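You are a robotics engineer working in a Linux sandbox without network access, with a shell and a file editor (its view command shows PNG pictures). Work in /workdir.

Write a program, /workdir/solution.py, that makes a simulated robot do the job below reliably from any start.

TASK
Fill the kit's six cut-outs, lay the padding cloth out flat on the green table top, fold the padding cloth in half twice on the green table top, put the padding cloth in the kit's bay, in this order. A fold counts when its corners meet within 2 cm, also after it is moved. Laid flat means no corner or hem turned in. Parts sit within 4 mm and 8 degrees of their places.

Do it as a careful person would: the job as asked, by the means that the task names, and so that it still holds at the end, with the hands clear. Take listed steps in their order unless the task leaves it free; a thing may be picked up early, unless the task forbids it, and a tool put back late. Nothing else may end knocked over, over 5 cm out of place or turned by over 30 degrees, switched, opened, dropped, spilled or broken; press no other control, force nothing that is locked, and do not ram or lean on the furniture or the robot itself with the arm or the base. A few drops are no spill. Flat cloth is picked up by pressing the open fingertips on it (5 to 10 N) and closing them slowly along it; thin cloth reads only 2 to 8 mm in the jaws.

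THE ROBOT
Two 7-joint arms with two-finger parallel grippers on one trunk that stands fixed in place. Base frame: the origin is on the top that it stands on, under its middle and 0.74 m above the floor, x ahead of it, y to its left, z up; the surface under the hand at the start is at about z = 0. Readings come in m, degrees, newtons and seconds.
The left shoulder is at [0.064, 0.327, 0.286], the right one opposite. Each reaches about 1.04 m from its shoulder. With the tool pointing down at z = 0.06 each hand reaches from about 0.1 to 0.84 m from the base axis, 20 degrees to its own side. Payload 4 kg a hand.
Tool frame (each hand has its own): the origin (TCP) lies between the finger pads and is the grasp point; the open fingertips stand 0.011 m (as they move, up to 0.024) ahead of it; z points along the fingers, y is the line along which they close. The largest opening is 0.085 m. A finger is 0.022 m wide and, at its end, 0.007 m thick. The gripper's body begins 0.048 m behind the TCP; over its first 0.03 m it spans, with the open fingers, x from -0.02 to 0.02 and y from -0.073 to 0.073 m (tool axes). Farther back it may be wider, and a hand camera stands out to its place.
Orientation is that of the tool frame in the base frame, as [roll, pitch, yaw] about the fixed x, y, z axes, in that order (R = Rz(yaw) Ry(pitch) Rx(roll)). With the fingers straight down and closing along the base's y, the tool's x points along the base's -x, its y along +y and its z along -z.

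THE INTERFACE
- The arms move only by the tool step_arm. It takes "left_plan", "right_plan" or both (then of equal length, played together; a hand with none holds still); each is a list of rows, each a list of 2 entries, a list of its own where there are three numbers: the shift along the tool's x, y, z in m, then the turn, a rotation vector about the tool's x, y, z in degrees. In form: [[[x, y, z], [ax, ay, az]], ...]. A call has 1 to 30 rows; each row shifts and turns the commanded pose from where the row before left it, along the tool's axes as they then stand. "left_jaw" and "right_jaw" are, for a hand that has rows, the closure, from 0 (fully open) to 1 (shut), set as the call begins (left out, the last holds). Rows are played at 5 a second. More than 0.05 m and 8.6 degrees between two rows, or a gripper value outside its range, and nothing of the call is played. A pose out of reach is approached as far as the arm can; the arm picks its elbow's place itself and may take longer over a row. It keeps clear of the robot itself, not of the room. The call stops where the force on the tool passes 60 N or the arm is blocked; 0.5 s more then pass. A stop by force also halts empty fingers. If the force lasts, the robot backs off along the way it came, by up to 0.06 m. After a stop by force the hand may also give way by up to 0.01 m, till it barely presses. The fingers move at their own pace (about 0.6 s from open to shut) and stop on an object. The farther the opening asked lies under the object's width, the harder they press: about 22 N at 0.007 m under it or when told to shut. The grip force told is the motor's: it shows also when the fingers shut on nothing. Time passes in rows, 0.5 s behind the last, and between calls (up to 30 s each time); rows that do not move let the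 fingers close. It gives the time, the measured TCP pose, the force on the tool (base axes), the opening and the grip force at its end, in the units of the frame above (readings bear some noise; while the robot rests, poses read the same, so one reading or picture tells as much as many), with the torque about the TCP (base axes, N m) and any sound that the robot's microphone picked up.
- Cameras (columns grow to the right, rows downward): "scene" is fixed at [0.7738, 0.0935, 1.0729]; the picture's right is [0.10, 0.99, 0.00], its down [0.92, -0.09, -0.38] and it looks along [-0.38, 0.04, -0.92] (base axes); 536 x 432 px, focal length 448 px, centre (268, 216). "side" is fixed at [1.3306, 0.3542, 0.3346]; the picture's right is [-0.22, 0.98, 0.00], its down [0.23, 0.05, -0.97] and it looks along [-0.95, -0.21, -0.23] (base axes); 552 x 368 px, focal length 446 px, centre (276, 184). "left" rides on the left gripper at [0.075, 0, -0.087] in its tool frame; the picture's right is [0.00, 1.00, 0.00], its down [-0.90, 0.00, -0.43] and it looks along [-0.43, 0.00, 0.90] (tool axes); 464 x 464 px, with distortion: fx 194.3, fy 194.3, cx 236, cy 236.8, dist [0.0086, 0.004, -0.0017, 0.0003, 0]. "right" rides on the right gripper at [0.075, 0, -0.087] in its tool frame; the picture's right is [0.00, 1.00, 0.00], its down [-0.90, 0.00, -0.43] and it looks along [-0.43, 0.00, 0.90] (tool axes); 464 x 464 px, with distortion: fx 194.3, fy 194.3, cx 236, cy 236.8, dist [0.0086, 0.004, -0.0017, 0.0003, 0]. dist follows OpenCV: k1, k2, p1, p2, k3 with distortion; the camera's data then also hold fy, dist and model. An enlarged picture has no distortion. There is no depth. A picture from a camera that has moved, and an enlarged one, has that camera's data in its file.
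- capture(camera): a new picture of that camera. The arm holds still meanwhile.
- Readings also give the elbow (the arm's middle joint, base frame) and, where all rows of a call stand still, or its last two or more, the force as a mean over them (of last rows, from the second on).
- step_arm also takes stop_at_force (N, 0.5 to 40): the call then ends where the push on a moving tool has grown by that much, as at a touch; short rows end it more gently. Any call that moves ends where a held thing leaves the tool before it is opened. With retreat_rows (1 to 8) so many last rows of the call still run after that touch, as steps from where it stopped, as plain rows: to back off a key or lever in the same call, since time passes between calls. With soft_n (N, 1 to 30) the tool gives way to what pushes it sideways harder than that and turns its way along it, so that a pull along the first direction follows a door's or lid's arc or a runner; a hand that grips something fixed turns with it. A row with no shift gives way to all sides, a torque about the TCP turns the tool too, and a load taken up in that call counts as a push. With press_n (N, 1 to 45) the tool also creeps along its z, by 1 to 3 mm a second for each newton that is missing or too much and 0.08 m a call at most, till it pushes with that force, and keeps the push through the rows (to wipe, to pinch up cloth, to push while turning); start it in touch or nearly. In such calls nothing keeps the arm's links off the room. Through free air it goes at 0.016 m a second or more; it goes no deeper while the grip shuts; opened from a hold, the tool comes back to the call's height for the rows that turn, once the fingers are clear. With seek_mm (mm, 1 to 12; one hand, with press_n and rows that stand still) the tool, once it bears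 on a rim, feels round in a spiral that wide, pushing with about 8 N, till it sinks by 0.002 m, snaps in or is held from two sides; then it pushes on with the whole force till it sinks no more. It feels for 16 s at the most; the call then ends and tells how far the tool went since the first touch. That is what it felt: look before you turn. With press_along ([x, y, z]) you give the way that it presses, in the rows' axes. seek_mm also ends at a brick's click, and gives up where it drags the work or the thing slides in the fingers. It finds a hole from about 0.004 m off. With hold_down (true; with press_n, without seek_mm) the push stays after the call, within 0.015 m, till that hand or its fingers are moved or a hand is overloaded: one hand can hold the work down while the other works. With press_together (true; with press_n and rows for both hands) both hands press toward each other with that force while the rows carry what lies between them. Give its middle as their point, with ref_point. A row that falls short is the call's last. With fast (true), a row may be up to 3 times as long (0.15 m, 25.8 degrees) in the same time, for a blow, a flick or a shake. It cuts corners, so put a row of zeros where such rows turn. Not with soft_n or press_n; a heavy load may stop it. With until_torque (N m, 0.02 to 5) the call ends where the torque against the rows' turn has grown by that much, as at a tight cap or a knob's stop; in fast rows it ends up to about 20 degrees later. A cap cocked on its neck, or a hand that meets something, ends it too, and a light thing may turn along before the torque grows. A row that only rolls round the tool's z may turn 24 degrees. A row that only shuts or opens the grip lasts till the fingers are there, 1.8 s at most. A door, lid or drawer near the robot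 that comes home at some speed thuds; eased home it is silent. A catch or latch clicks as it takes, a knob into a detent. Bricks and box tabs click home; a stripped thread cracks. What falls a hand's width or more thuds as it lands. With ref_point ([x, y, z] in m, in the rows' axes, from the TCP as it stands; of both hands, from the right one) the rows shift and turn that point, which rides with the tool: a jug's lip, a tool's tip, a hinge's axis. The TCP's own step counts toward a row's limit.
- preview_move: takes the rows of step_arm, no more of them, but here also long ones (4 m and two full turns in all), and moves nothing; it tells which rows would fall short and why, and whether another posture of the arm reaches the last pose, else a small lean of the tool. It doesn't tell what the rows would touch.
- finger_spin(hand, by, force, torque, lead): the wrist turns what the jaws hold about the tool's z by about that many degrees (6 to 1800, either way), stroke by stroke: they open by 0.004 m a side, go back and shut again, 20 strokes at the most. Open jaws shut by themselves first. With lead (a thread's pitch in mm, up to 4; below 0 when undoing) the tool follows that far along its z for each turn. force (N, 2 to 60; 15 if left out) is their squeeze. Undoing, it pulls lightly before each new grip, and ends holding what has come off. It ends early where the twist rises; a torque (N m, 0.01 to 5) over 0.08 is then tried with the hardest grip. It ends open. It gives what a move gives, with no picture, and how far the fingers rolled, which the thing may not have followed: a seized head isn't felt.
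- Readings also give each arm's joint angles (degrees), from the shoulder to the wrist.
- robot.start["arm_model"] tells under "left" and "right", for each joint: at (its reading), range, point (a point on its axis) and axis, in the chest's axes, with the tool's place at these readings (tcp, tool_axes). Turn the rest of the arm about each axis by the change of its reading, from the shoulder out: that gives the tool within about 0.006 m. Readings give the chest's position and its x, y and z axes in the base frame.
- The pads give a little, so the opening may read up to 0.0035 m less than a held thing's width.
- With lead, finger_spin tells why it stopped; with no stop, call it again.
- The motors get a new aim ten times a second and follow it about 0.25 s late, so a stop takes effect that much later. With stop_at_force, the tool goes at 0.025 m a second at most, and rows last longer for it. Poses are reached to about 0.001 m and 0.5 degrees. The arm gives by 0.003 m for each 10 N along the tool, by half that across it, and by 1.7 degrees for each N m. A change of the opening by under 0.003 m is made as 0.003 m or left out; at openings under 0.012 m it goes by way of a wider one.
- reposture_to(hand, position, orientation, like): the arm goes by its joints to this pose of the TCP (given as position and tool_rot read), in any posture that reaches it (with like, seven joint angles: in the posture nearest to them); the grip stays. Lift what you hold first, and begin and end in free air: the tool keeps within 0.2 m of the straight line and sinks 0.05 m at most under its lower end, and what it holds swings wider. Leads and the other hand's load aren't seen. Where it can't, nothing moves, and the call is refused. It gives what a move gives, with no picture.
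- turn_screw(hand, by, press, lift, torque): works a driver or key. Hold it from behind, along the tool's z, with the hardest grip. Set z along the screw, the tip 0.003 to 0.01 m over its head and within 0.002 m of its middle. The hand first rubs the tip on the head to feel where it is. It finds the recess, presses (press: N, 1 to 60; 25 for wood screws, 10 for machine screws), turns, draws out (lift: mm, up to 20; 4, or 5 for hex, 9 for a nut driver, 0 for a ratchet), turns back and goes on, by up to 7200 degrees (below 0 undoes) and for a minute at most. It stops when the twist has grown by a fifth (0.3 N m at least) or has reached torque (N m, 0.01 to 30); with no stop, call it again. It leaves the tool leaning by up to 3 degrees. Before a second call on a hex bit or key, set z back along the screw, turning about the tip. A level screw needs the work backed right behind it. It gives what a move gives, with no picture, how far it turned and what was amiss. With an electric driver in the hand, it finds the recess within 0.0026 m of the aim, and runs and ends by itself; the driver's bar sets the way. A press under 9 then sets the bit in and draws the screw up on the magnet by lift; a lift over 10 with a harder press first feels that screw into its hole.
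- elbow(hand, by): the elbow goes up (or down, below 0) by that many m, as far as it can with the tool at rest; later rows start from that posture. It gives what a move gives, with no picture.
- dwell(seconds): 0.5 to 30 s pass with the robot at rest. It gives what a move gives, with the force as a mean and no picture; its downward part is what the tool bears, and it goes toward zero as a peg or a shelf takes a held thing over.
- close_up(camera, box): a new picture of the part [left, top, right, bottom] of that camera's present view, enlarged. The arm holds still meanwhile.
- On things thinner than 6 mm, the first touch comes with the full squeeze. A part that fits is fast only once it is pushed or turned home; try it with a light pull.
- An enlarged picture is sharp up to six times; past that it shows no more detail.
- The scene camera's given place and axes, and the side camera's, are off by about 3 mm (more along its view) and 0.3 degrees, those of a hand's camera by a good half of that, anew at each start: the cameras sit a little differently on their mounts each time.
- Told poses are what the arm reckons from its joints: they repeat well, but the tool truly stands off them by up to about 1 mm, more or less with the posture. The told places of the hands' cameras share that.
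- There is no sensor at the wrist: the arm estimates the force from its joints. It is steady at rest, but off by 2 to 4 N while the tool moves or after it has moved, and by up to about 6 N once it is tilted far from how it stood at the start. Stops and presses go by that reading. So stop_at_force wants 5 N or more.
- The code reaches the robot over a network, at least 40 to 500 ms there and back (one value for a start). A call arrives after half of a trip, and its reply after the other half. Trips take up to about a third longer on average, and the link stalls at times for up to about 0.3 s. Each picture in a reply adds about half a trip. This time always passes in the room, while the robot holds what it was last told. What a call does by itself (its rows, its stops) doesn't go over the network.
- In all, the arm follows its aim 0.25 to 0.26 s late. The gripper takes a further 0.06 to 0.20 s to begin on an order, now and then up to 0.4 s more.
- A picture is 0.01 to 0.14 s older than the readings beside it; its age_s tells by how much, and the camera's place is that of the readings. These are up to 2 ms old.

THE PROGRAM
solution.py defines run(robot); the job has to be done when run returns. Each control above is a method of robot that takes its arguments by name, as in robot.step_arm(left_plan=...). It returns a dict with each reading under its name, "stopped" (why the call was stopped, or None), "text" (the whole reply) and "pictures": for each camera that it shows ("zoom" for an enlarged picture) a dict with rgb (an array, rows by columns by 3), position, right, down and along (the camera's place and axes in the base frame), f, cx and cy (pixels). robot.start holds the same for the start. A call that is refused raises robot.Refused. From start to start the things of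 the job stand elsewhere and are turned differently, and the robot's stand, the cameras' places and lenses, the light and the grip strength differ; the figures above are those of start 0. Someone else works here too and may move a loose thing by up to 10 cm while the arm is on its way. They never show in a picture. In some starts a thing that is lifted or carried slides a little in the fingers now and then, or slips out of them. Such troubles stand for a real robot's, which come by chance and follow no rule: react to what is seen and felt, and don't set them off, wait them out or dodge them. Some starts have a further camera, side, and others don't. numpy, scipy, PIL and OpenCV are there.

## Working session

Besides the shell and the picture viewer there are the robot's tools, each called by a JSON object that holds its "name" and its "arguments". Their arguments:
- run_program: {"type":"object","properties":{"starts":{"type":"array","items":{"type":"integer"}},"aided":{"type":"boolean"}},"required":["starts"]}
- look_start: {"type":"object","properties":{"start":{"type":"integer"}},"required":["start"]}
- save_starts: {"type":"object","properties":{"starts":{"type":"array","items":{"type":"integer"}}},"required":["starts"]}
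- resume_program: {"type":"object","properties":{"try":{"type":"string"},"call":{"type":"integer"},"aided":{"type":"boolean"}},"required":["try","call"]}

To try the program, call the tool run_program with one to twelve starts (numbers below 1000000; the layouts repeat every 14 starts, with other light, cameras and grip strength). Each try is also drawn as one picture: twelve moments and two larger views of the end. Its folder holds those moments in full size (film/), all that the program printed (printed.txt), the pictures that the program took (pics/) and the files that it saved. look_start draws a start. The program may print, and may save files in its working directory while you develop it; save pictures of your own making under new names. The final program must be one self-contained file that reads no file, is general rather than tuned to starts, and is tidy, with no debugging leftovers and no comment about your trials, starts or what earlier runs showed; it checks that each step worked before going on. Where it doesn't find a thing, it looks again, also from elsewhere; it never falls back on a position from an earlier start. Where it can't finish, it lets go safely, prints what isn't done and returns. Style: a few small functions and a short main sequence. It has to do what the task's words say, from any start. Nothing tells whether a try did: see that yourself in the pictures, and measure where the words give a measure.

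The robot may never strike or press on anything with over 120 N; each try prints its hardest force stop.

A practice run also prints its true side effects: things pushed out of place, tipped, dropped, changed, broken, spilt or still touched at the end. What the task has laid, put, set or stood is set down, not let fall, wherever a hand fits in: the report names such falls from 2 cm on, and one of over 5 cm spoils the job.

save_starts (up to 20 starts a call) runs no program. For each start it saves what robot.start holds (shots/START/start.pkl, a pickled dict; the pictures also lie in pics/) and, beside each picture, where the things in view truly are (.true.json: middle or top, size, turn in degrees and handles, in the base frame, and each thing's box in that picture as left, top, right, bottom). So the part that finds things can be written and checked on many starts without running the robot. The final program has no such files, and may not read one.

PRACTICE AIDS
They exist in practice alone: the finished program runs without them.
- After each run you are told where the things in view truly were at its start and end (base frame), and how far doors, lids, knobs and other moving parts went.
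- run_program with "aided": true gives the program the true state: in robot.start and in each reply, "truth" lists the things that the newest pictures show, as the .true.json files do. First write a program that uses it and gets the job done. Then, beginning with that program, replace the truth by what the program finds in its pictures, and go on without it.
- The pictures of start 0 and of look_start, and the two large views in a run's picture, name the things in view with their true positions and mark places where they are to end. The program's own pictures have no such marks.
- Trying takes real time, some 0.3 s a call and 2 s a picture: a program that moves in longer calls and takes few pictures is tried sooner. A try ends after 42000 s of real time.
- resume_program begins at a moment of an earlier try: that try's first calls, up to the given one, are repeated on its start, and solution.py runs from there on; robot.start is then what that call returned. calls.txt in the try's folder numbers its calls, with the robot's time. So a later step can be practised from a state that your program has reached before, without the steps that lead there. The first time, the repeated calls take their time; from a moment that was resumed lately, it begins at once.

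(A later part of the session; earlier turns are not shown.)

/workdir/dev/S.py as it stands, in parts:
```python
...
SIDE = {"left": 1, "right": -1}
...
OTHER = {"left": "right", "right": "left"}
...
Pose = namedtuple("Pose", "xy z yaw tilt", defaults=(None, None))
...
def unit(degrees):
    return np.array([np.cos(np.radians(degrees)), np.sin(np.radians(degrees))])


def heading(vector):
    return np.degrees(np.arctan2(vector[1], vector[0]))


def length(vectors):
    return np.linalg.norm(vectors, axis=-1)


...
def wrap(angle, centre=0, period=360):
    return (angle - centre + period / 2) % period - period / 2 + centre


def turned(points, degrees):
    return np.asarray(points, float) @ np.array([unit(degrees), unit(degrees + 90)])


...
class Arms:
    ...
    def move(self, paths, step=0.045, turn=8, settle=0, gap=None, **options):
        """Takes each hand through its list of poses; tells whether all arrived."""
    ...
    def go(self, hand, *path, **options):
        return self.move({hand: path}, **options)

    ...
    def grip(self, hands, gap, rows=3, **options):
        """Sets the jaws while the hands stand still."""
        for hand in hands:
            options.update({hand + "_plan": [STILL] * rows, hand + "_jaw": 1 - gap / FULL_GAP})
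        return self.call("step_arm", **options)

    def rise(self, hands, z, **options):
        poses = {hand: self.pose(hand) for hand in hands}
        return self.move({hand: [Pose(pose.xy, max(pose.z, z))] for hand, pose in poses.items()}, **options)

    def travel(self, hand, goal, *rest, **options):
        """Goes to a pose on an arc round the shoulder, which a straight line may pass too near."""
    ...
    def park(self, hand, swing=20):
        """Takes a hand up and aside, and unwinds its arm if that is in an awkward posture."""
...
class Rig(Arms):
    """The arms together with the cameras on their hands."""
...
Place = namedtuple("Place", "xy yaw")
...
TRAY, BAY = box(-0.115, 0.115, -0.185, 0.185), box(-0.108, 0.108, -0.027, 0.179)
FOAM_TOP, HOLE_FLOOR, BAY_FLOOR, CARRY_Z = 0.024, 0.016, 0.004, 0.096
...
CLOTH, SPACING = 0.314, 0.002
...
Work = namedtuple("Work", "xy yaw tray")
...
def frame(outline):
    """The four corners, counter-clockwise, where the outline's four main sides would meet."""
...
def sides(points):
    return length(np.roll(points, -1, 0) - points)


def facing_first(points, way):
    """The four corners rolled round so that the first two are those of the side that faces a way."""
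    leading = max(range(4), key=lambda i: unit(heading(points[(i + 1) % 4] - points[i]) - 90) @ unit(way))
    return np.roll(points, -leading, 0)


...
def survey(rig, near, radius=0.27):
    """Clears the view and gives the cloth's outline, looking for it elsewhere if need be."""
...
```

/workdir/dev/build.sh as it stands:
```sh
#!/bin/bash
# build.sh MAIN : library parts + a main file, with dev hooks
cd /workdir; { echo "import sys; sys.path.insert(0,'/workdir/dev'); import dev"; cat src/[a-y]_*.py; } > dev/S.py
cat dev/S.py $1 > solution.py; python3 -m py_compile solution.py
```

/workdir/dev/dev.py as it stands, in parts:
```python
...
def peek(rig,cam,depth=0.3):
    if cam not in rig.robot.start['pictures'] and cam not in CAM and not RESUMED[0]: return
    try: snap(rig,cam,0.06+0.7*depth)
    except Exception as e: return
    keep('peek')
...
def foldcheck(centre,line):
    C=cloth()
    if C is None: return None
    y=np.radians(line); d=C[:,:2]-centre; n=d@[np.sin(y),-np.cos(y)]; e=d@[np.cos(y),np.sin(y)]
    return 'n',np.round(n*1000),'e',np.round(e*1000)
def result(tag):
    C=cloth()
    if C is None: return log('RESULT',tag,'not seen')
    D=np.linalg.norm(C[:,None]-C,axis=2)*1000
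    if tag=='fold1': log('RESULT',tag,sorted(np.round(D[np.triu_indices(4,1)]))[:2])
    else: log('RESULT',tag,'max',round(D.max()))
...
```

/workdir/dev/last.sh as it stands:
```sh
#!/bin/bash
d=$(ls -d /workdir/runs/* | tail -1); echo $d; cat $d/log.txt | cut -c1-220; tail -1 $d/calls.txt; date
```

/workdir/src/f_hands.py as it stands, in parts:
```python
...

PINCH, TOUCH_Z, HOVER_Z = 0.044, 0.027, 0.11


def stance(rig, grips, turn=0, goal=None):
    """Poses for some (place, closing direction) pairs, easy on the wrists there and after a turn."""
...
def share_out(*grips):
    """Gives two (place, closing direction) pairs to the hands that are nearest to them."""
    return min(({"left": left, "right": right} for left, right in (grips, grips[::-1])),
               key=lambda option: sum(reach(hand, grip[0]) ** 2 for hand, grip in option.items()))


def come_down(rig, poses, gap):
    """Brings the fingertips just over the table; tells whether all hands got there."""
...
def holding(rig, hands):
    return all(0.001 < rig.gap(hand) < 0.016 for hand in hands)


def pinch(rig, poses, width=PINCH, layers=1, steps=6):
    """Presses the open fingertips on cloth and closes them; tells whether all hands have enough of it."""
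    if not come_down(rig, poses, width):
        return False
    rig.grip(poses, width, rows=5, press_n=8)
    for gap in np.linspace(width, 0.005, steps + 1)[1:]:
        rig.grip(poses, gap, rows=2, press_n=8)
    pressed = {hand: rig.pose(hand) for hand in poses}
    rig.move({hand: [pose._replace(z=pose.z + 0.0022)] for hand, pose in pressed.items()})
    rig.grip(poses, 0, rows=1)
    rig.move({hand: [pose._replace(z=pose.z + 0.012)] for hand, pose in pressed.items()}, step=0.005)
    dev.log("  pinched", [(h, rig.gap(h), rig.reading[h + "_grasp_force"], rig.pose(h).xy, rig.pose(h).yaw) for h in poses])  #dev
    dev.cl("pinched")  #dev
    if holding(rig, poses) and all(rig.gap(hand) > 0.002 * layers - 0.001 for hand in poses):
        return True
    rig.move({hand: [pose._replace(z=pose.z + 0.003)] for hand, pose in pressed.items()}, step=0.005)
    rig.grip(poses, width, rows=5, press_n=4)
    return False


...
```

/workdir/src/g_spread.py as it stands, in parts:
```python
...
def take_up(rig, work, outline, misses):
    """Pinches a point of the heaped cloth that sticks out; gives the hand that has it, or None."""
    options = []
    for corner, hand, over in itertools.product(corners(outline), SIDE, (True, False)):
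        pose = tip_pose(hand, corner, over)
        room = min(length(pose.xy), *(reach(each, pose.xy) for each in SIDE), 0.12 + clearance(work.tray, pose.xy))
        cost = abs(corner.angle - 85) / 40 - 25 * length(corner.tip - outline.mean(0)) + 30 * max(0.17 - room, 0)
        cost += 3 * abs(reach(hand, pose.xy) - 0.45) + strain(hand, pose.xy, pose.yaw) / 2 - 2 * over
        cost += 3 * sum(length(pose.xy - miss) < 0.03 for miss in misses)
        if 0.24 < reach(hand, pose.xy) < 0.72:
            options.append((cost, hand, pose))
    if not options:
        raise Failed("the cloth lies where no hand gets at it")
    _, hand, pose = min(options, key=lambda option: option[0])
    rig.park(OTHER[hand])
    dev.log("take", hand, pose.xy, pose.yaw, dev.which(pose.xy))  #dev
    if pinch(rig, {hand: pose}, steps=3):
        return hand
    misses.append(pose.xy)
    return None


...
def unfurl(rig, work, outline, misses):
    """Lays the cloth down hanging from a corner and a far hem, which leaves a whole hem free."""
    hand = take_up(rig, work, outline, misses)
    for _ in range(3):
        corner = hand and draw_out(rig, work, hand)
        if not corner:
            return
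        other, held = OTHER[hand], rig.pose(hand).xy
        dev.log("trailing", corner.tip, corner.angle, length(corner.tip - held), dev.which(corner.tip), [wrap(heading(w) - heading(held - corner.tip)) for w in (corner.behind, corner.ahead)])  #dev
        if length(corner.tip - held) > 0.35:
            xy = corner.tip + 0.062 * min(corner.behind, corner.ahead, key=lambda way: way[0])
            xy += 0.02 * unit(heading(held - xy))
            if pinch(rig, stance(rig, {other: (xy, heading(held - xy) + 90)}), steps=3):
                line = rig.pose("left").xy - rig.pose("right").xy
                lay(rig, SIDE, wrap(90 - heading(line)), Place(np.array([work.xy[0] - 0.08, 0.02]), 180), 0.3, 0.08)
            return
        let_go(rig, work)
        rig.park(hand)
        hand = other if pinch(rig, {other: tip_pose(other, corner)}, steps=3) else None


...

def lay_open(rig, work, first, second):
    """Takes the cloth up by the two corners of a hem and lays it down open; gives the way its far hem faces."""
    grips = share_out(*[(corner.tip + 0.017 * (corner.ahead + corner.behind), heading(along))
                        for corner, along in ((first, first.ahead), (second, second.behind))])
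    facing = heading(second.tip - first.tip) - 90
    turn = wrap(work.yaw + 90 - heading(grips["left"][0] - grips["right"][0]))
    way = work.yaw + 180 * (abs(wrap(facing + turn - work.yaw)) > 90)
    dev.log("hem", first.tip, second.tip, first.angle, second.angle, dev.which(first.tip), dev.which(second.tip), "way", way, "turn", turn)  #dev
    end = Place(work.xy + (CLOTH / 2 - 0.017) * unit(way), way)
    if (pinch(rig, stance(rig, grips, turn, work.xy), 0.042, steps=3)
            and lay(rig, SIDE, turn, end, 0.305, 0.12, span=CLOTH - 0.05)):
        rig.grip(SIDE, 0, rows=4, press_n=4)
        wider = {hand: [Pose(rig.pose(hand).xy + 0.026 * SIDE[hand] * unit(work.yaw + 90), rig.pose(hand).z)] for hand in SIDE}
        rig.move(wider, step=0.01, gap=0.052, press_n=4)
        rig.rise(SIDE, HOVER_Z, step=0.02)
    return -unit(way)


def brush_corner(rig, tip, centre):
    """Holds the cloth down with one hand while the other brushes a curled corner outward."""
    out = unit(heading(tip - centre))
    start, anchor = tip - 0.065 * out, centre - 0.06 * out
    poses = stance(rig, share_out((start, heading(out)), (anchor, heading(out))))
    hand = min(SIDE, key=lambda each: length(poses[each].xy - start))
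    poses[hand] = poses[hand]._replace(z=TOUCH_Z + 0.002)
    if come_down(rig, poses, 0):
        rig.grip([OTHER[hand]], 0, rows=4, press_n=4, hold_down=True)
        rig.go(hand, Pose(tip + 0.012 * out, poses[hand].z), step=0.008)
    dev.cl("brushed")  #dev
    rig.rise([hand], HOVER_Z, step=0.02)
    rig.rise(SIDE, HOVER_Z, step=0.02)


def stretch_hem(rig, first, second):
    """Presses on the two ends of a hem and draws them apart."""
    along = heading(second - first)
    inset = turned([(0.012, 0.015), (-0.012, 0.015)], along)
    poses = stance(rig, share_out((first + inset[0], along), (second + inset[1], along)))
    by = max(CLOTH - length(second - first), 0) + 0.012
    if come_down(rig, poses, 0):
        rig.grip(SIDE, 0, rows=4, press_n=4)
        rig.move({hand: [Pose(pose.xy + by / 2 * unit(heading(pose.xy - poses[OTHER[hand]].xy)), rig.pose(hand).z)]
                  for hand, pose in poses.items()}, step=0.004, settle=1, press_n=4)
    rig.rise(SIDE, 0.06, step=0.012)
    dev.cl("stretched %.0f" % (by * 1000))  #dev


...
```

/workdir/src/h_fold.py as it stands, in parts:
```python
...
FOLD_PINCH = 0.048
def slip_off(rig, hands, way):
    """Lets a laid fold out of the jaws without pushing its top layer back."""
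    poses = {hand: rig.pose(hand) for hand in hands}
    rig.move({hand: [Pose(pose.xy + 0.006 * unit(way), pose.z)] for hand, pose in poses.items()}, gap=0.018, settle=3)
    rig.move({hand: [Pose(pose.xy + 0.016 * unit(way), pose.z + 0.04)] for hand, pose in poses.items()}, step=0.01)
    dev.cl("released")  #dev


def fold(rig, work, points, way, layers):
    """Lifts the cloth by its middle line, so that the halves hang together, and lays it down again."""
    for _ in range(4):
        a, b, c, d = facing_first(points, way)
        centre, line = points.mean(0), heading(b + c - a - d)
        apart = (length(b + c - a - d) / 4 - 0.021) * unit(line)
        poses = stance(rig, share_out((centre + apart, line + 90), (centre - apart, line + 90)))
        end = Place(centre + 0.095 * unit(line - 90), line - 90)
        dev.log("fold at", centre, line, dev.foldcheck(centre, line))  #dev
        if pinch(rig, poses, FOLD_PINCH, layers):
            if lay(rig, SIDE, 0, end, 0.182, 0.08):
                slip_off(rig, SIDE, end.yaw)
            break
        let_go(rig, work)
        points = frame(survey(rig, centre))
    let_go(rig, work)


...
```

View /workdir/dev/m1.png

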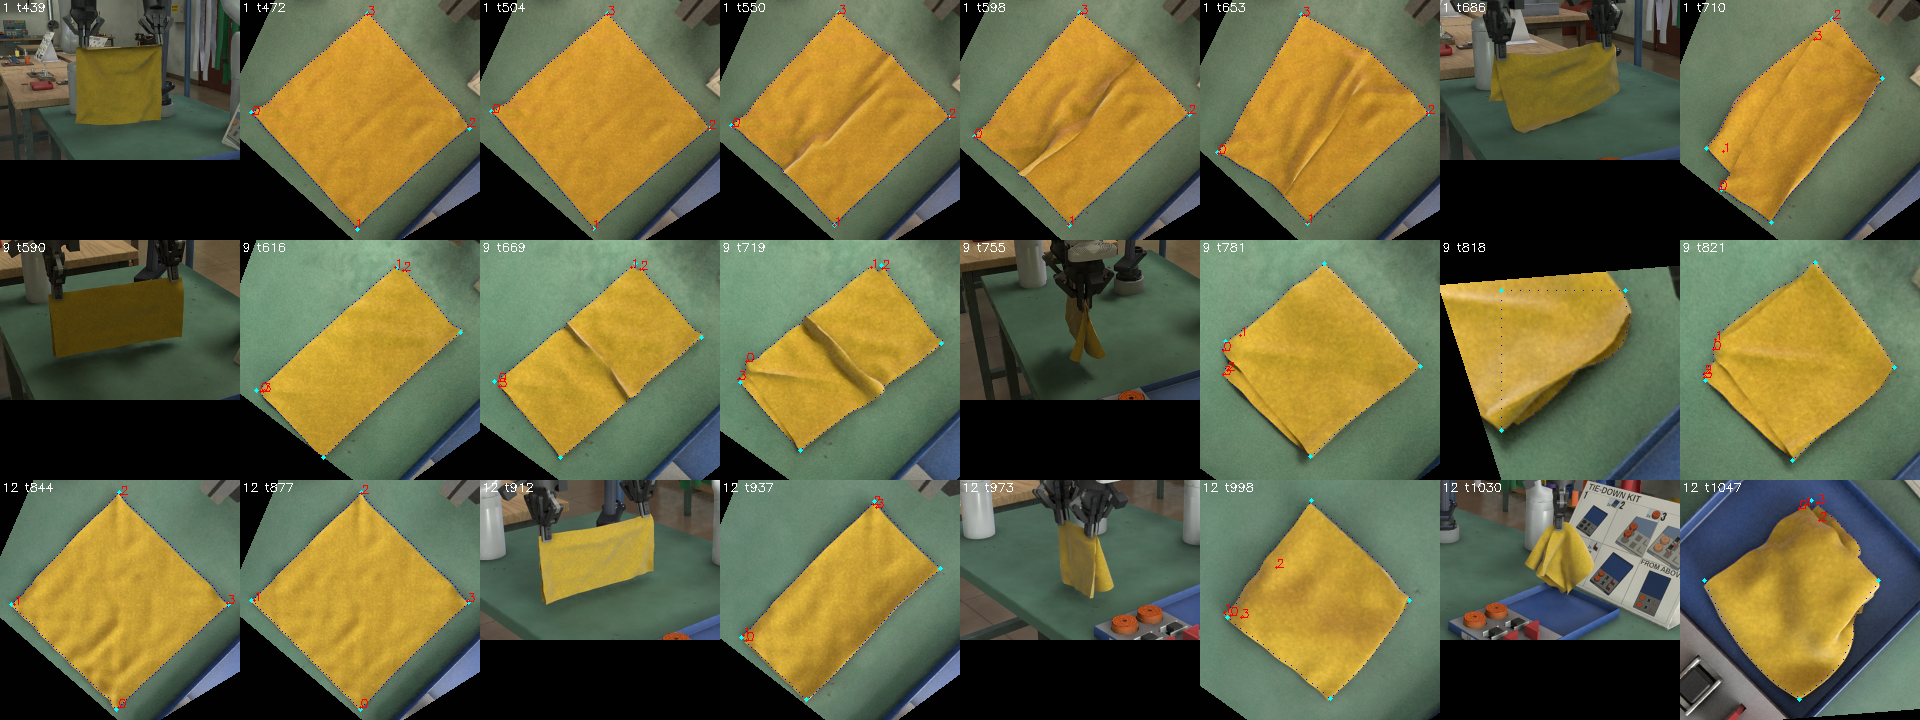

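```bash
cd /workdir && sed -n '/SURVEY 2/,$p' runs/063_start2/log.txt | cut -c1-200 | head -12; echo; for s in 0 5 10; do echo == $s; grep -B7 -A0 "FAILED no loose" runs/063_start$s/log.txt | cut -c1-120 | head -3;  grep -B2 -A4 "held thing left" runs/063_start$s/log.txt | awk '$1<330' | cut -c1-130 | tail -7; done
```

```text
  595   # SURVEY 2 area 0.96 (483 -87 3) (177 -64 16) (163 -368 1) (437 -366 10) open 0.95 top 0.021 sides [307 305 274 283] diag [426 398]
  595 frame [305. 313. 310. 309.] [432. 443.] hems [279. 309. 306. 281.] missing [23. 18.  3.  6.]
  611   # brushed (490 -122 2) (194 -83 15) (201 -375 1) (481 -397 12) open 0.87 top 0.021 sides [299 292 281 275] diag [384 425]
  617    short right 0.01382 [0.6073 0.0641 0.3   ] None at [  0.5977   0.0676   0.2907 267.9991  -3.5127  -3.2813] [33.8 52.9 -10.4 26.9 8 95.7 49.4]
  619    stopped: stopped in row 7 (left hand): the arm was blocked; the commanded pose is now the measured one
  619 reposture right [15.6 50.8 -7.2 33.6 3.1 100.3 38.3]
  658 FAILED the cloth was not found
  658 real 1178

== 0
  375   study left guard [0.7466 0.2668] 221.9 [[0.7463 0.267 ] 41.84] [0.82 0.9211]
  379   study left guard [0.526 0.092] 213 None [0.5461 0.4868]
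  381   study left guard [0.528 0.084] 212.4 None [0.4918 0.4079]
  301   seated [[0.2097 1.9615] 0.008354] [0.8329 0.9342] [[0.746 0.265 0.034] 45 0]
  304 tray 0.8438 [0.594 0.312] 45
--
  316   again [ 0.5501 -2.8705] [0.7426 0.5789]
  321   grip 0.0048 -0.7749 [[ -4.  -17.3  24.5] 3]
  322    stopped: stopped in row 2 (left hand): the held thing left the tool; the commanded pose is now the measured one
--
== 5
  368   study left guard [0.7487 0.2674] 133.8 [[0.7478 0.2644] 44.38] [0.8975 0.75]
  370   study left guard [0.74  0.248] 133.8 [[0.7473 0.2633] 43.97] [0.933 0.9079]
  372   study left guard [0.7473 0.2633] 134 [[0.7481 0.2643] 44.24] [0.913 0.75]
  264   again None [0.5375 0.2105]
  269   grip 0.0048 -0.4876 [[  3.7 -17.2  19.6] 0]
  273    stopped: stopped in row 9 (left hand): the held thing left the tool; the commanded pose is now the measured one
  273   hole None [0.1487 0.3846]
  280   hole None [0.5441 0.6538]
  284 tray 0.775 [0.6   0.315] 45
  294   study left guard [0.25  0.066] 89.8 [[0.2457 0.0707] 121.1] [0.5029 0.6842]
== 10
  307   study left buckle [0.696 0.212] 134.9 [[0.6999 0.2137] 45.02] [0.5302 0.8158]
  308   study left buckle [0.6999 0.2137] 135 [[0.6988 0.2155] 44.79] [0.5158 0.8421]
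  311   study left buckle [0.41 0.36] 134.9 None [0.5503 0.1579]
  236   hole [[0.797  0.7064] 44.71] [0.9297 1]
  239   above [0.4682 0.7097] -0.01249 [[-1.1  0.2 28.5] 5]
  240    stopped: stopped in row 6 (left hand): the held thing left the tool; the commanded pose is now the measured one
  240   TAP [0 0] 20.9
  243   seated [[  9.5186 -14.2908] 6.848] [0.4526 0.8684] [[0.665 0.262 0.034] 52 0]
  247 tray 0.8059 [0.594 0.309] 45
  251   study left buckle [0.667  0.2601] 180.4 [[0.6969 0.2191] 404.9] [0.517 0.9211]
```

```bash
cd /workdir && python3 - <<'E'
p='src/f_hands.py'; s=open(p).read()
a=s.index('def pinch(')
s=s[:a]+'''def gather(rig, hands, width, steps, force):
    """Presses the open fingertips on the cloth and closes them slowly along it."""
    rig.grip(hands, width, rows=5, press_n=force)
    dev.log("  pressed", [(h, rig.pose(h).z, rig.force(h)[2], rig.pose(h).tilt) for h in hands])  #dev
    for gap in np.linspace(width, 0.005, steps + 1)[1:]:
        rig.grip(hands, gap, rows=2, press_n=force)
    rig.move({hand: [rig.pose(hand)._replace(z=rig.pose(hand).z + 0.0022)] for hand in hands})
    rig.grip(hands, 0, rows=2)
    dev.log("  pinched", [(h, rig.gap(h), rig.reading[h + "_grasp_force"], rig.pose(h).z, rig.pose(h).xy, rig.pose(h).yaw) for h in hands])  #dev


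def pinch(rig, poses, width=PINCH, steps=3):
    """Takes hold of lying cloth, trying again with a hand that gets none; tells whether all hands have it."""
    if not come_down(rig, poses, width):
        return False
    empty = list(poses)
    for force in (8, 10):
        gather(rig, empty, width, steps, force)
        empty = [hand for hand in poses if not holding(rig, [hand])]
        if not empty:
            dev.cl("pinched")  #dev
            return True
        rig.rise(empty, TOUCH_Z + 0.012)
        rig.move({hand: [poses[hand]] for hand in empty}, step=0.003, gap=width)
    return False


def let_go(rig, work):
    """Lowers whatever cloth the hands hold to the table, opens them and lifts them clear."""
    hands = [hand for hand in SIDE if holding(rig, [hand])]
    if len(hands) == 1 and rig.pose(hands[0]).z > 0.12:
        rig.park(OTHER[hands[0]])
        rig.travel(hands[0], Pose(work.xy, rig.pose(hands[0]).z), step=0.03)
    if any(rig.pose(hand).z > 0.06 for hand in hands):
        rig.move({hand: [Pose(rig.pose(hand).xy, 0.05)] for hand in hands}, step=0.02)
    shut = [hand for hand in SIDE if rig.gap(hand) < 0.017 and rig.pose(hand).z < 0.25]
    if shut:
        rig.grip(shut, 0.03)
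    rig.rise(SIDE, HOVER_Z, step=0.02)


def lay(rig, hands, turn, end, glide):
    """Lifts the held cloth till it hangs, turns it, and draws it down flat up to a place."""
    held = {hand: rig.pose(hand) for hand in hands}
    centre, way = np.mean([pose.xy for pose in held.values()], 0), unit(end.yaw)
    start = end.xy - (glide.run + 0.95 * (glide.bottom - LAID_Z)) * way

    def through(stops, **options):
        paths = {hand: [Pose(xy + turned(pose.xy - centre, turn * share), z, pose.yaw + turn * share)
                        for xy, z, share in stops] for hand, pose in held.items()}
        rig.move(paths, **options)
        return holding(rig, hands) and all(length(rig.pose(hand).xy - paths[hand][-1].xy) < 0.04 for hand in hands)

    first, high = min(0.3, 0.25 * glide.top / length(start - centre)), glide.top + 0.02
    lift = [(centre + (start - centre) * first * share, max(high * share, held["left"].z), 0) for share in (0.5, 1)]
    carry = [(centre + (start - centre) * (first + (1 - first) * share), high, share) for share in (0.25, 0.5, 0.75, 1)]
    draw = [(start + glide.run * way, glide.bottom, 1), (end.xy - 0.01 * way, LAID_Z + 0.012, 1), (end.xy, LAID_Z, 1)]
    hanging = through(lift + carry + [(start, glide.top, 1)], step=0.01 + high / 18, settle=4)
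    dev.log("  gaps", [rig.gap(h) for h in hands]); dev.cl("hang"); dev.peek(rig, "side", high)  #dev
    done = hanging and through(draw, step=high / 10, settle=1)
    dev.cl("laid")  #dev
    return done
'''
s=s.replace('''PINCH, TOUCH_Z, HOVER_Z = 0.044, 0.027, 0.11
''','''PINCH, TOUCH_Z, LAID_Z, HOVER_Z, PRESS_GAP = 0.044, 0.027, 0.032, 0.11, 0.014

# Hanging cloth meets the table while the hands glide from the height top to the height bottom,
# on a run so long that its lower edge trails out and is not tucked under.
Glide = namedtuple("Glide", "top bottom run")
''')
open(p,'w').write(s)

p='src/g_spread.py'; s=open(p).read()
s=s.replace(', steps=3)',')').replace('180), 0.3, 0.08)','180), Glide(0.3, 0.26, 0.08))')
a=s.index('    if (pinch(rig, stance(rig, grips, turn'); b=s.index('        rig.grip(SIDE, 0, rows=4, press_n=4)\n        wider')
s=s[:a]+'''    if (pinch(rig, stance(rig, grips, turn, work.xy), 0.042) and tauten(rig)
            and lay(rig, SIDE, turn, end, Glide(0.305, 0.245, 0.12))):
'''+s[b:]
s=s.replace('def lay_open(','''def tauten(rig):
    """Lifts a held hem and draws it straight, with a little slack left; tells whether both hands still have it."""
    def apart(span, z):
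        line, centre = (rig.pose("left").xy + sign * rig.pose("right").xy for sign in (-1, 1))
        return {hand: [Pose((centre + side * span * unit(heading(line))) / 2, z)] for hand, side in SIDE.items()}

    def span():
        return length(rig.pose("left").xy - rig.pose("right").xy)

    rig.move(apart(span() - 0.02, 0.1), step=0.02, settle=1)
    if holding(rig, SIDE) and span() < CLOTH - 0.055 and not rig.move(apart(CLOTH - 0.045, 0.1), step=0.004, stop_at_force=7):
        rig.move(apart(span() - 0.008, 0.1))
    dev.log("  span", span())  #dev
    return holding(rig, SIDE)


def lay_open(''')
s=s.replace('come_down(rig, poses, 0)','come_down(rig, poses, PRESS_GAP)').replace('rig.grip([OTHER[hand]], 0, rows=4','rig.grip([OTHER[hand]], PRESS_GAP, rows=4')
s=s.replace('''        rig.grip(SIDE, 0, rows=4, press_n=4)
        rig.move({hand: [Pose(pose.xy + by''','''        rig.grip(SIDE, PRESS_GAP, rows=4, press_n=4)
        rig.move({hand: [Pose(pose.xy + by''')
s=s.replace('turned([(0.012, 0.015), (-0.012, 0.015)], along)','turned([(0.017, 0.015), (-0.017, 0.015)], along)')
open(p,'w').write(s)

p='src/h_fold.py'; s=open(p).read()
s=s[:s.index('def fold(')]+'''def fold(rig, work, points, way):
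    """Lifts the cloth by its middle line, so that the halves hang together, and lays it down again."""
    a, b, c, d = facing_first(points, way)
    centre, line = points.mean(0), heading(b + c - a - d)
    apart = (length(b + c - a - d) / 4 - 0.021) * unit(line)
    poses = stance(rig, share_out((centre + apart, line + 90), (centre - apart, line + 90)))
    end = Place(centre + (0.125 + (work.xy - centre) @ unit(way)) * unit(way), way)
    dev.log("fold at", centre, line, dev.foldcheck(centre, line))  #dev
    if pinch(rig, poses, FOLD_PINCH, 6) and lay(rig, SIDE, wrap(way + 90 - line), end, Glide(0.18, 0.145, 0.14)):
        slip_off(rig, SIDE, way)
    let_go(rig, work)


def pack(rig, work, points, variant):
    """Takes the folded cloth by its last fold and draws it over the bay's wall into the bay."""
    tray, (a, b, c, d) = work.tray, facing_first(points, work.tray.yaw)
    facing = heading(b - a) - 90
    xy = (a + b) / 2 - (0.008, 0.018)[variant] * unit(facing)
    wall = tray.xy + turned((-0.115, BAY.mean(0)[1]), tray.yaw)
    pose = stance(rig, {"left": (xy, facing + 90 * variant)}, 0, wall)["left"]
    yaw, way = pose.yaw + wrap(tray.yaw - facing), unit(tray.yaw)
    path = [Pose(wall + ahead * way, z, yaw) for ahead, z in
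            ((-0.07, 0.06), (-0.025, 0.09), (0.03, 0.09), (0.11, 0.065), (0.187, BAY_FLOOR + LAID_Z + 0.003))]
    if pinch(rig, {"left": pose}, FOLD_PINCH, 6):
        rig.go("left", pose._replace(xy=xy + 0.02 * unit(facing), z=0.05), *path[:3], step=0.015); dev.cl("wall"); dev.peek(rig, "side", 0.15)  #dev
        rig.go("left", *path[3:], step=0.015, settle=1); dev.cl("in"); dev.peek(rig, "side", 0.15)  #dev
        slip_off(rig, ["left"], tray.yaw)
    let_go(rig, work)
'''
open(p,'w').write(s)
E
cat > dev/x13.py <<'E'

def meas(rig,tag,near,r):
    o=survey(rig,near,r); F=frame(o); dev.cl(tag); dev.result(tag); R=cv2.minAreaRect(np.float32(o)*1000)
    dev.log('frame',np.round(sides(F)*1000),'rect',np.round(R[1]),'missing',[round(1000*length(o-q).min()) for q in F],'calls',dev.N)
    return F
def run(robot):
    rig=Rig(robot); dev.RESUMED[0]=True; dev.YAW[0]=45
    tray=Place(np.array([0.594,0.311]),45); work=Work(dev.uv(0.3,-0.19),45,tray)
    F=meas(rig,'flat',work.xy,0.27)
    fold(rig,work,F,tray.yaw+90); F=meas(rig,'fold1',work.xy+0.045*unit(tray.yaw+90),0.24)
    fold(rig,work,F,tray.yaw); F=meas(rig,'fold2',F.mean(0)+0.045*unit(tray.yaw),0.2)
    pack(rig,work,F,0); F=meas(rig,'bay',tray.xy+turned(BAY.mean(0),tray.yaw),0.2)
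E
dev/build.sh dev/x13.py
```

```text
(no output)
```

{"name": "resume_program", "arguments": {"try": "063_start12", "call": 460, "aided": true}}

```text
start 12: the program ran to its end; ended at 1025 s after 79 calls; force stops 1, the hardest at 62 N; side effects: none; picture: runs/064_start12/film.png
truly, at the start (base frame, m): lashing coil middle [0.582, 0.028, 0.013], turned 34.0 degrees; small cam buckle middle [0.339, 0.238, 0.01], turned -117.0 degrees; edge guard middle [0.484, 0.169, 0.018], turned 58.0 degrees; lashing coil middle [0.416, 0.09, 0.013], turned 34.0 degrees; small cam buckle middle [0.384, -0.038, 0.01], turned 72.0 degrees; edge guard middle [0.272, 0.083, 0.018], turned -133.0 degrees; padding cloth middle [0.203, -0.084, 0.022], its own corners [[0.136, -0.167, 0.007], [0.233, -0.132, 0.001], [0.299, -0.092, 0.001], [0.157, -0.015, 0.001]], 21% lying open; green table top top [0.276, 0.163, 0.0], turned 45.0 degrees; kit's bay top [0.54, 0.365, 0.004], turned 45.0 degrees; leaflet middle [0.383, 0.561, 0.133], turned 41.0 degrees; kit tray middle [0.594, 0.311, 0.012], turned 45.0 degrees
truly, at the end (base frame, m): lashing coil middle [0.647, 0.165, 0.029], turned 19.0 degrees; small cam buckle middle [0.698, 0.216, 0.026], turned 45.0 degrees; edge guard middle [0.746, 0.264, 0.034], turned 45.0 degrees; lashing coil middle [0.598, 0.214, 0.029], turned 19.0 degrees; small cam buckle middle [0.649, 0.265, 0.026], turned 45.0 degrees; edge guard middle [0.697, 0.311, 0.034], turned 45.0 degrees; padding cloth middle [0.505, 0.316, 0.011], its own corners [[0.657, 0.391, 0.005], [0.468, 0.159, 0.014], [0.463, 0.158, 0.001], [0.584, 0.371, 0.006]], 46% lying open; green table top top [0.276, 0.163, 0.0], turned 45.0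 degrees; kit's bay top [0.54, 0.365, 0.004], turned 45.0 degrees; leaflet middle [0.383, 0.561, 0.133], turned 41.0 degrees; kit tray middle [0.594, 0.311, 0.012], turned 45.0 degrees
```

```bash
cd /workdir && dev/last.sh | cut -c1-170 | sed -E 's/ diag.*//'; python3 dev/vw.py 4 400 cloth,peek '064_*@-8:'
```

```text
/workdir/runs/064_start12
  887   # flat (464 -352 3) (151 -351 8) (153 -39 13) (465 -42 10) open 0.98 top 0.013 sides [313 312 311 310]
  887 RESULT flat max 441
  887 frame [317. 317. 313. 314.] rect [320. 319.] missing [1 2 1 2] calls [6]
  887 fold at [0.3575 0.0761] -134.9 [n [-153. -151.  160.  157.] e [-157.  156.  153. -158.]]
  902   pressed [[left 0.0227 8.8 [-0.2828 -0.001 ]] [right 0.0226 9.5 [-0.2814 -0.2843]]]
  914   pinched [[left 0.0024 22.6 0.0256 [0.4556 0.1727] 225.2] [right 0.0024 22.8 0.0257 [ 0.2611 -0.0191] 225.2]]
  914   # pinched (464 -339 2) (151 -333 8) (153 -57 12) (467 -63 10) open 0.89 top 0.017 sides [313 276 314 277]
  918   gaps [0.0024 0.0024]
  918   # hang (462 -324 11) (149 -309 13) (153 -287 15) (462 -299 13) open 0.08 top 0.169 sides [314 22 309 25]
  923   # laid (462 -206 11) (148 -204 13) (147 -201 1) (462 -206 5) open 0.5 top 0.023 sides [314 12 315 6]
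  926   # released (462 -205 11) (149 -203 13) (146 -200 1) (462 -205 5) open 0.53 top 0.013 sides [313 13 316 6]
  945   # fold1 (462 -205 11) (149 -203 13) (146 -200 1) (462 -205 5) open 0.53 top 0.013 sides [313 13 316 6]
  945 RESULT fold1 [6 13]
  945 frame [318. 160. 318. 162.] rect [324. 164.] missing [4 2 0 1] calls [35]
  945 fold at [0.3088 0.1241] 134.9 [n [ 156. -157. -160.  156.] e [-74. -73. -70. -74.]]
  958    short right 0.02057 [0.3508 0.082  0.062 ] 314.9 at [  0.3598   0.0838   0.0804 315.0701   9.7328 -12.0521] [28.3 44.5 -26.7 93.9 4.5 42.5 84.2]
  960    short right 0.01395 [0.3598 0.0838 0.11  ] None at [  0.3587   0.089    0.1229 315.643    8.1904  -9.934 ] [31.4 40.3 -25.2 90.4 4.5 49.6 82]
  961    short right 0.09928 [0.3587 0.089  0.3   ] None at [  0.3615   0.0797   0.2012 315.0995  -3.0682   7.4096] [50.4 36 -12.5 77.3 14.2 72.9 69.4]
  963    stopped: stopped in row 5 (right hand): the force on the tool passed its limit at 62 N (the readings are from after the stop) (hand on the 
  963 reposture right [48.8 31.8 -6.9 83.6 16.2 68.2 56.2]
  973 reposture left [-47.5 47.1 -79.9 55.3 48.7 106.3 -10.2]
  985   # fold2 (462 -205 11) (149 -203 13) (146 -200 1) (462 -205 5) open 0.53 top 0.013 sides [313 13 316 6]
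  985 RESULT fold2 max 316
  985 frame [318. 160. 318. 161.] rect [323. 163.] missing [4 2 1 1] calls [52]
  993   pressed [[left 0.0223 8.4 [0.3548 0.3523]]]
 1004   pinched [[left 0.0029 22.5 0.0262 [0.417  0.2301] 134.6]]
 1004   # pinched (481 -181 30) (173 -204 13) (170 -202 1) (484 -184 3) open 0.49 top 0.031 sides [310 12 314 27]
 1007   # wall (574 -175 90) (297 -218 14) (294 -215 1) (581 -151 31) open 0.45 top 0.091 sides [291 14 296 64]
 1011   # in (738 -172 41) (443 -218 14) (439 -216 1) (675 -149 5) open 0.44 top 0.043 sides [299 14 245 75]
 1014   # released (741 -188 5) (443 -218 14) (439 -216 1) (675 -151 6) open 0.46 top 0.029 sides [299 14 245 76]
 1024   # bay (741 -188 5) (443 -218 14) (439 -216 1) (675 -151 6) open 0.46 top 0.029 sides [299 14 245 76]
 1024 RESULT bay max 303
 1024 frame [328. 170. 252. 166.] rect [308. 170.] missing [3 25 4 5] calls [79]
539 1024.5 s close_up
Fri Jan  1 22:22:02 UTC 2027
```

View /workdir/dev/m1.png

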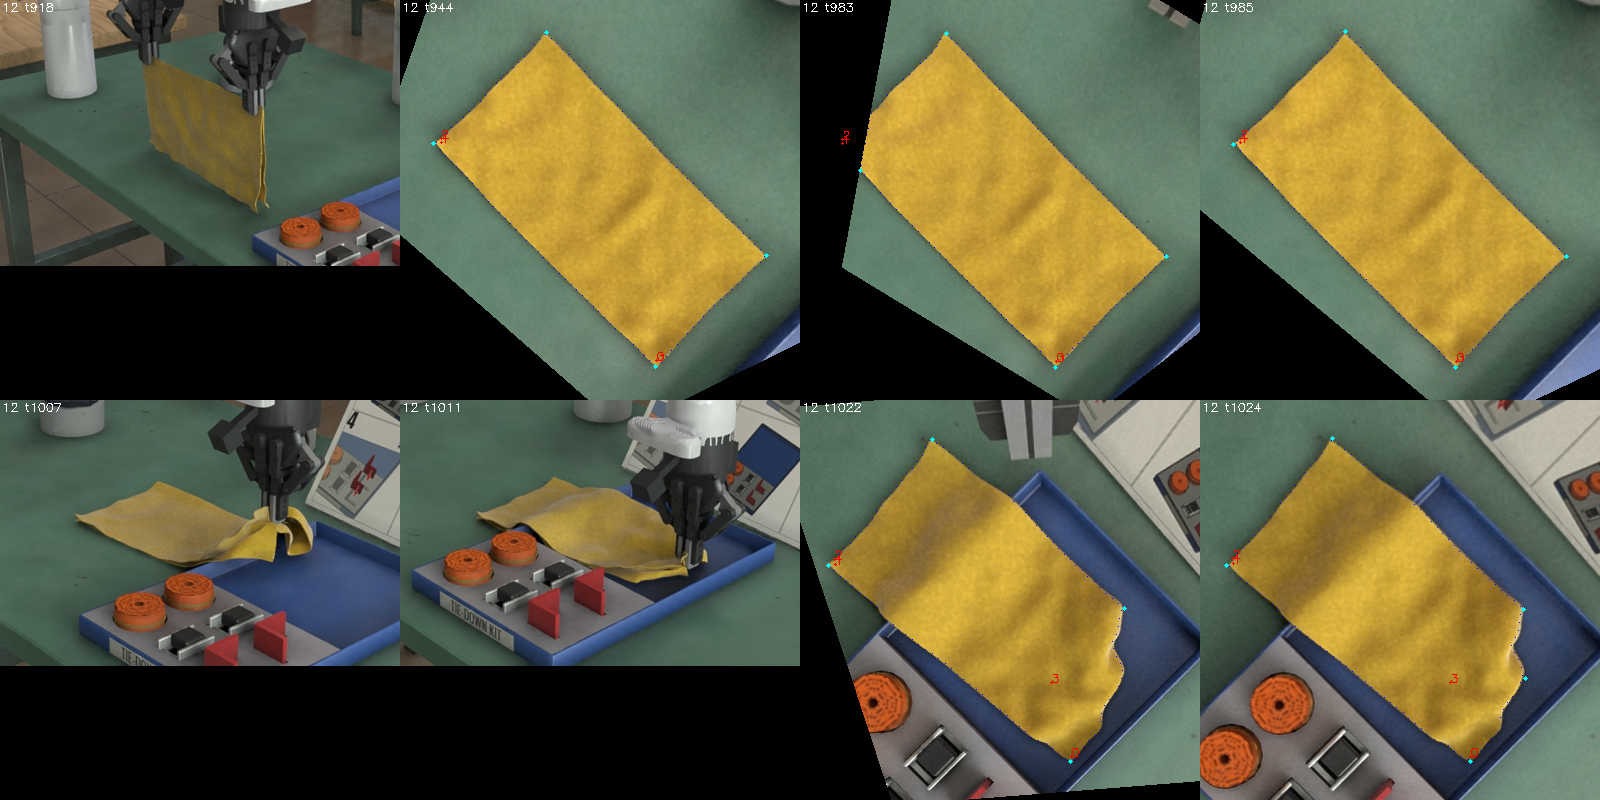

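```bash
cd /workdir && python3 - <<'E'
p='src/f_hands.py'; s=open(p).read()
s=s.replace('max(high * share, held["left"].z)','max(high * share, *(pose.z for pose in held.values()))')
open(p,'w').write(s)
E
cat > dev/xm.py <<'E'

def meas(rig,tag,near,r):
    o=survey(rig,near,r); F=frame(o); dev.cl(tag); dev.result(tag); R=cv2.minAreaRect(np.float32(o)*1000)
    dev.log('frame',np.round(sides(F)*1000),'rect',np.round(R[1]),'missing',[round(1000*length(o-q).min()) for q in F],'calls',dev.N)
    return F
E
cat dev/xm.py > dev/x13.py; cat >> dev/x13.py <<'E'
def run(robot):
    rig=Rig(robot); dev.RESUMED[0]=True; dev.YAW[0]=45
    tray=Place(np.array([0.594,0.311]),45); work=Work(dev.uv(0.3,-0.19),45,tray)
    F=meas(rig,'fold1',work.xy+0.045*unit(tray.yaw+90),0.24)
    a,b,c,d=facing_first(F,45); centre,line=F.mean(0),heading(b+c-a-d)
    end=Place(dev.uv(0.44,-0.124),45)
    if pinch(rig,stance(rig,{'left':(centre,line+90)}),FOLD_PINCH,6) and lay(rig,['left'],wrap(135-line),end,Glide(0.185,0.145,0.14)):
        dev.peek(rig,'side',0.1); slip_off(rig,['left'],45)
    let_go(rig,work)
    F=meas(rig,'fold2',dev.uv(0.36,-0.124),0.2)
    pack(rig,work,F,0); F=meas(rig,'bay',tray.xy+turned(BAY.mean(0),tray.yaw),0.2)
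E
dev/build.sh dev/x13.py; sed -n '493,496p' runs/064_start12/calls.txt; head -2 runs/064_start12/calls.txt
```

```text
493 941.4 s step_arm
494 944.9 s step_arm
495 945.1 s close_up
496 946.2 s step_arm
1 1.0 s step_arm
2 6.5 s step_arm
```

{"name": "resume_program", "arguments": {"try": "064_start12", "call": 495, "aided": true}}

```text
start 12: the program ran to its end; ended at 1041 s after 57 calls; force stops 0; side effects: none; picture: runs/065_start12/film.png
truly, at the start (base frame, m): lashing coil middle [0.582, 0.028, 0.013], turned 34.0 degrees; small cam buckle middle [0.339, 0.238, 0.01], turned -117.0 degrees; edge guard middle [0.484, 0.169, 0.018], turned 58.0 degrees; lashing coil middle [0.416, 0.09, 0.013], turned 34.0 degrees; small cam buckle middle [0.384, -0.038, 0.01], turned 72.0 degrees; edge guard middle [0.272, 0.083, 0.018], turned -133.0 degrees; padding cloth middle [0.203, -0.084, 0.022], its own corners [[0.136, -0.167, 0.007], [0.233, -0.132, 0.001], [0.299, -0.092, 0.001], [0.157, -0.015, 0.001]], 21% lying open; green table top top [0.276, 0.163, 0.0], turned 45.0 degrees; kit's bay top [0.54, 0.365, 0.004], turned 45.0 degrees; leaflet middle [0.383, 0.561, 0.133], turned 41.0 degrees; kit tray middle [0.594, 0.311, 0.012], turned 45.0 degrees
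truly, at the end (base frame, m): lashing coil middle [0.647, 0.165, 0.029], turned 19.0 degrees; small cam buckle middle [0.698, 0.216, 0.026], turned 45.0 degrees; edge guard middle [0.746, 0.264, 0.034], turned 45.0 degrees; lashing coil middle [0.598, 0.214, 0.029], turned 19.0 degrees; small cam buckle middle [0.649, 0.265, 0.026], turned 45.0 degrees; edge guard middle [0.697, 0.311, 0.034], turned 45.0 degrees; padding cloth middle [0.545, 0.368, 0.009], its own corners [[0.573, 0.26, 0.008], [0.532, 0.269, 0.023], [0.534, 0.266, 0.01], [0.542, 0.265, 0.012]], 28% lying open; green table top top [0.276, 0.163, 0.0], turned 45.0 degrees; kit's bay top [0.54, 0.365, 0.004], turned 45.0 degrees; leaflet middle [0.383, 0.561, 0.133], turned 41.0 degrees; kit tray middle [0.594, 0.311, 0.012], turned 45.0 degrees
```

```bash
cd /workdir && dev/last.sh | cut -c1-170 | sed -E 's/ sides.*//'; python3 dev/vw.py 4 400 cloth,peek "$(ls runs | tail -1)@-8:"
```

```text
/workdir/runs/065_start12
  955   # fold1 (462 -205 11) (149 -203 13) (146 -200 1) (462 -205 5) open 0.53 top 0.013
  955 RESULT fold1 [6 13]
  955 frame [318. 160. 318. 161.] rect [324. 164.] missing [3 3 1 0] calls [6]
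  963   pressed [[left 0.0231 8.1 [-0.3511  0.356 ]]]
  974   pinched [[left 0.0048 22.8 0.0262 [0.3096 0.1237] 134.5]]
  974   # pinched (420 -229 13) (176 -210 13) (173 -208 1) (420 -229 5) open 0.42 top 0.043
  978   gaps [0.0048]
  978   # hang (231 -190 37) (164 -188 23) (176 -196 20) (194 -206 30) open 0.09 top 0.177
  983   # laid (346 -226 7) (301 -193 16) (300 -197 3) (314 -205 6) open 0.28 top 0.029
  986   # released (345 -226 7) (301 -193 16) (300 -197 2) (314 -205 6) open 0.28 top 0.024
  998   # fold2 (345 -226 7) (301 -193 16) (300 -197 2) (314 -205 6) open 0.28 top 0.024
  998 RESULT fold2 max 56
  998 frame [170. 166. 159. 200.] rect [174. 192.] missing [35 4 6 6] calls [32]
 1006   pressed [[left 0.0235 7.5 [0.1001 0.4359]]]
 1021   pinched [[left 0.0068 8.3 0.0273 [0.4026 0.2364] 140.7]]
 1021   # pinched (354 -222 7) (313 -187 15) (310 -190 2) (325 -199 6) open 0.28 top 0.022
 1024   # wall (461 -222 6) (428 -186 16) (426 -189 2) (434 -197 6) open 0.24 top 0.078
 1028   # in (589 -221 7) (566 -187 24) (565 -190 10) (571 -196 12) open 0.27 top 0.031
 1031   # released (589 -221 8) (566 -186 23) (566 -190 10) (571 -196 12) open 0.28 top 0.024
 1041   # bay (589 -221 8) (566 -186 23) (566 -190 10) (571 -196 12) open 0.28 top 0.024
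 1041 RESULT bay max 45
 1041 frame [162. 158. 197. 165.] rect [167. 190.] missing [2 6 4 27] calls [57]
552 1041.2 s close_up
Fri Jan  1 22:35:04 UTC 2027
```

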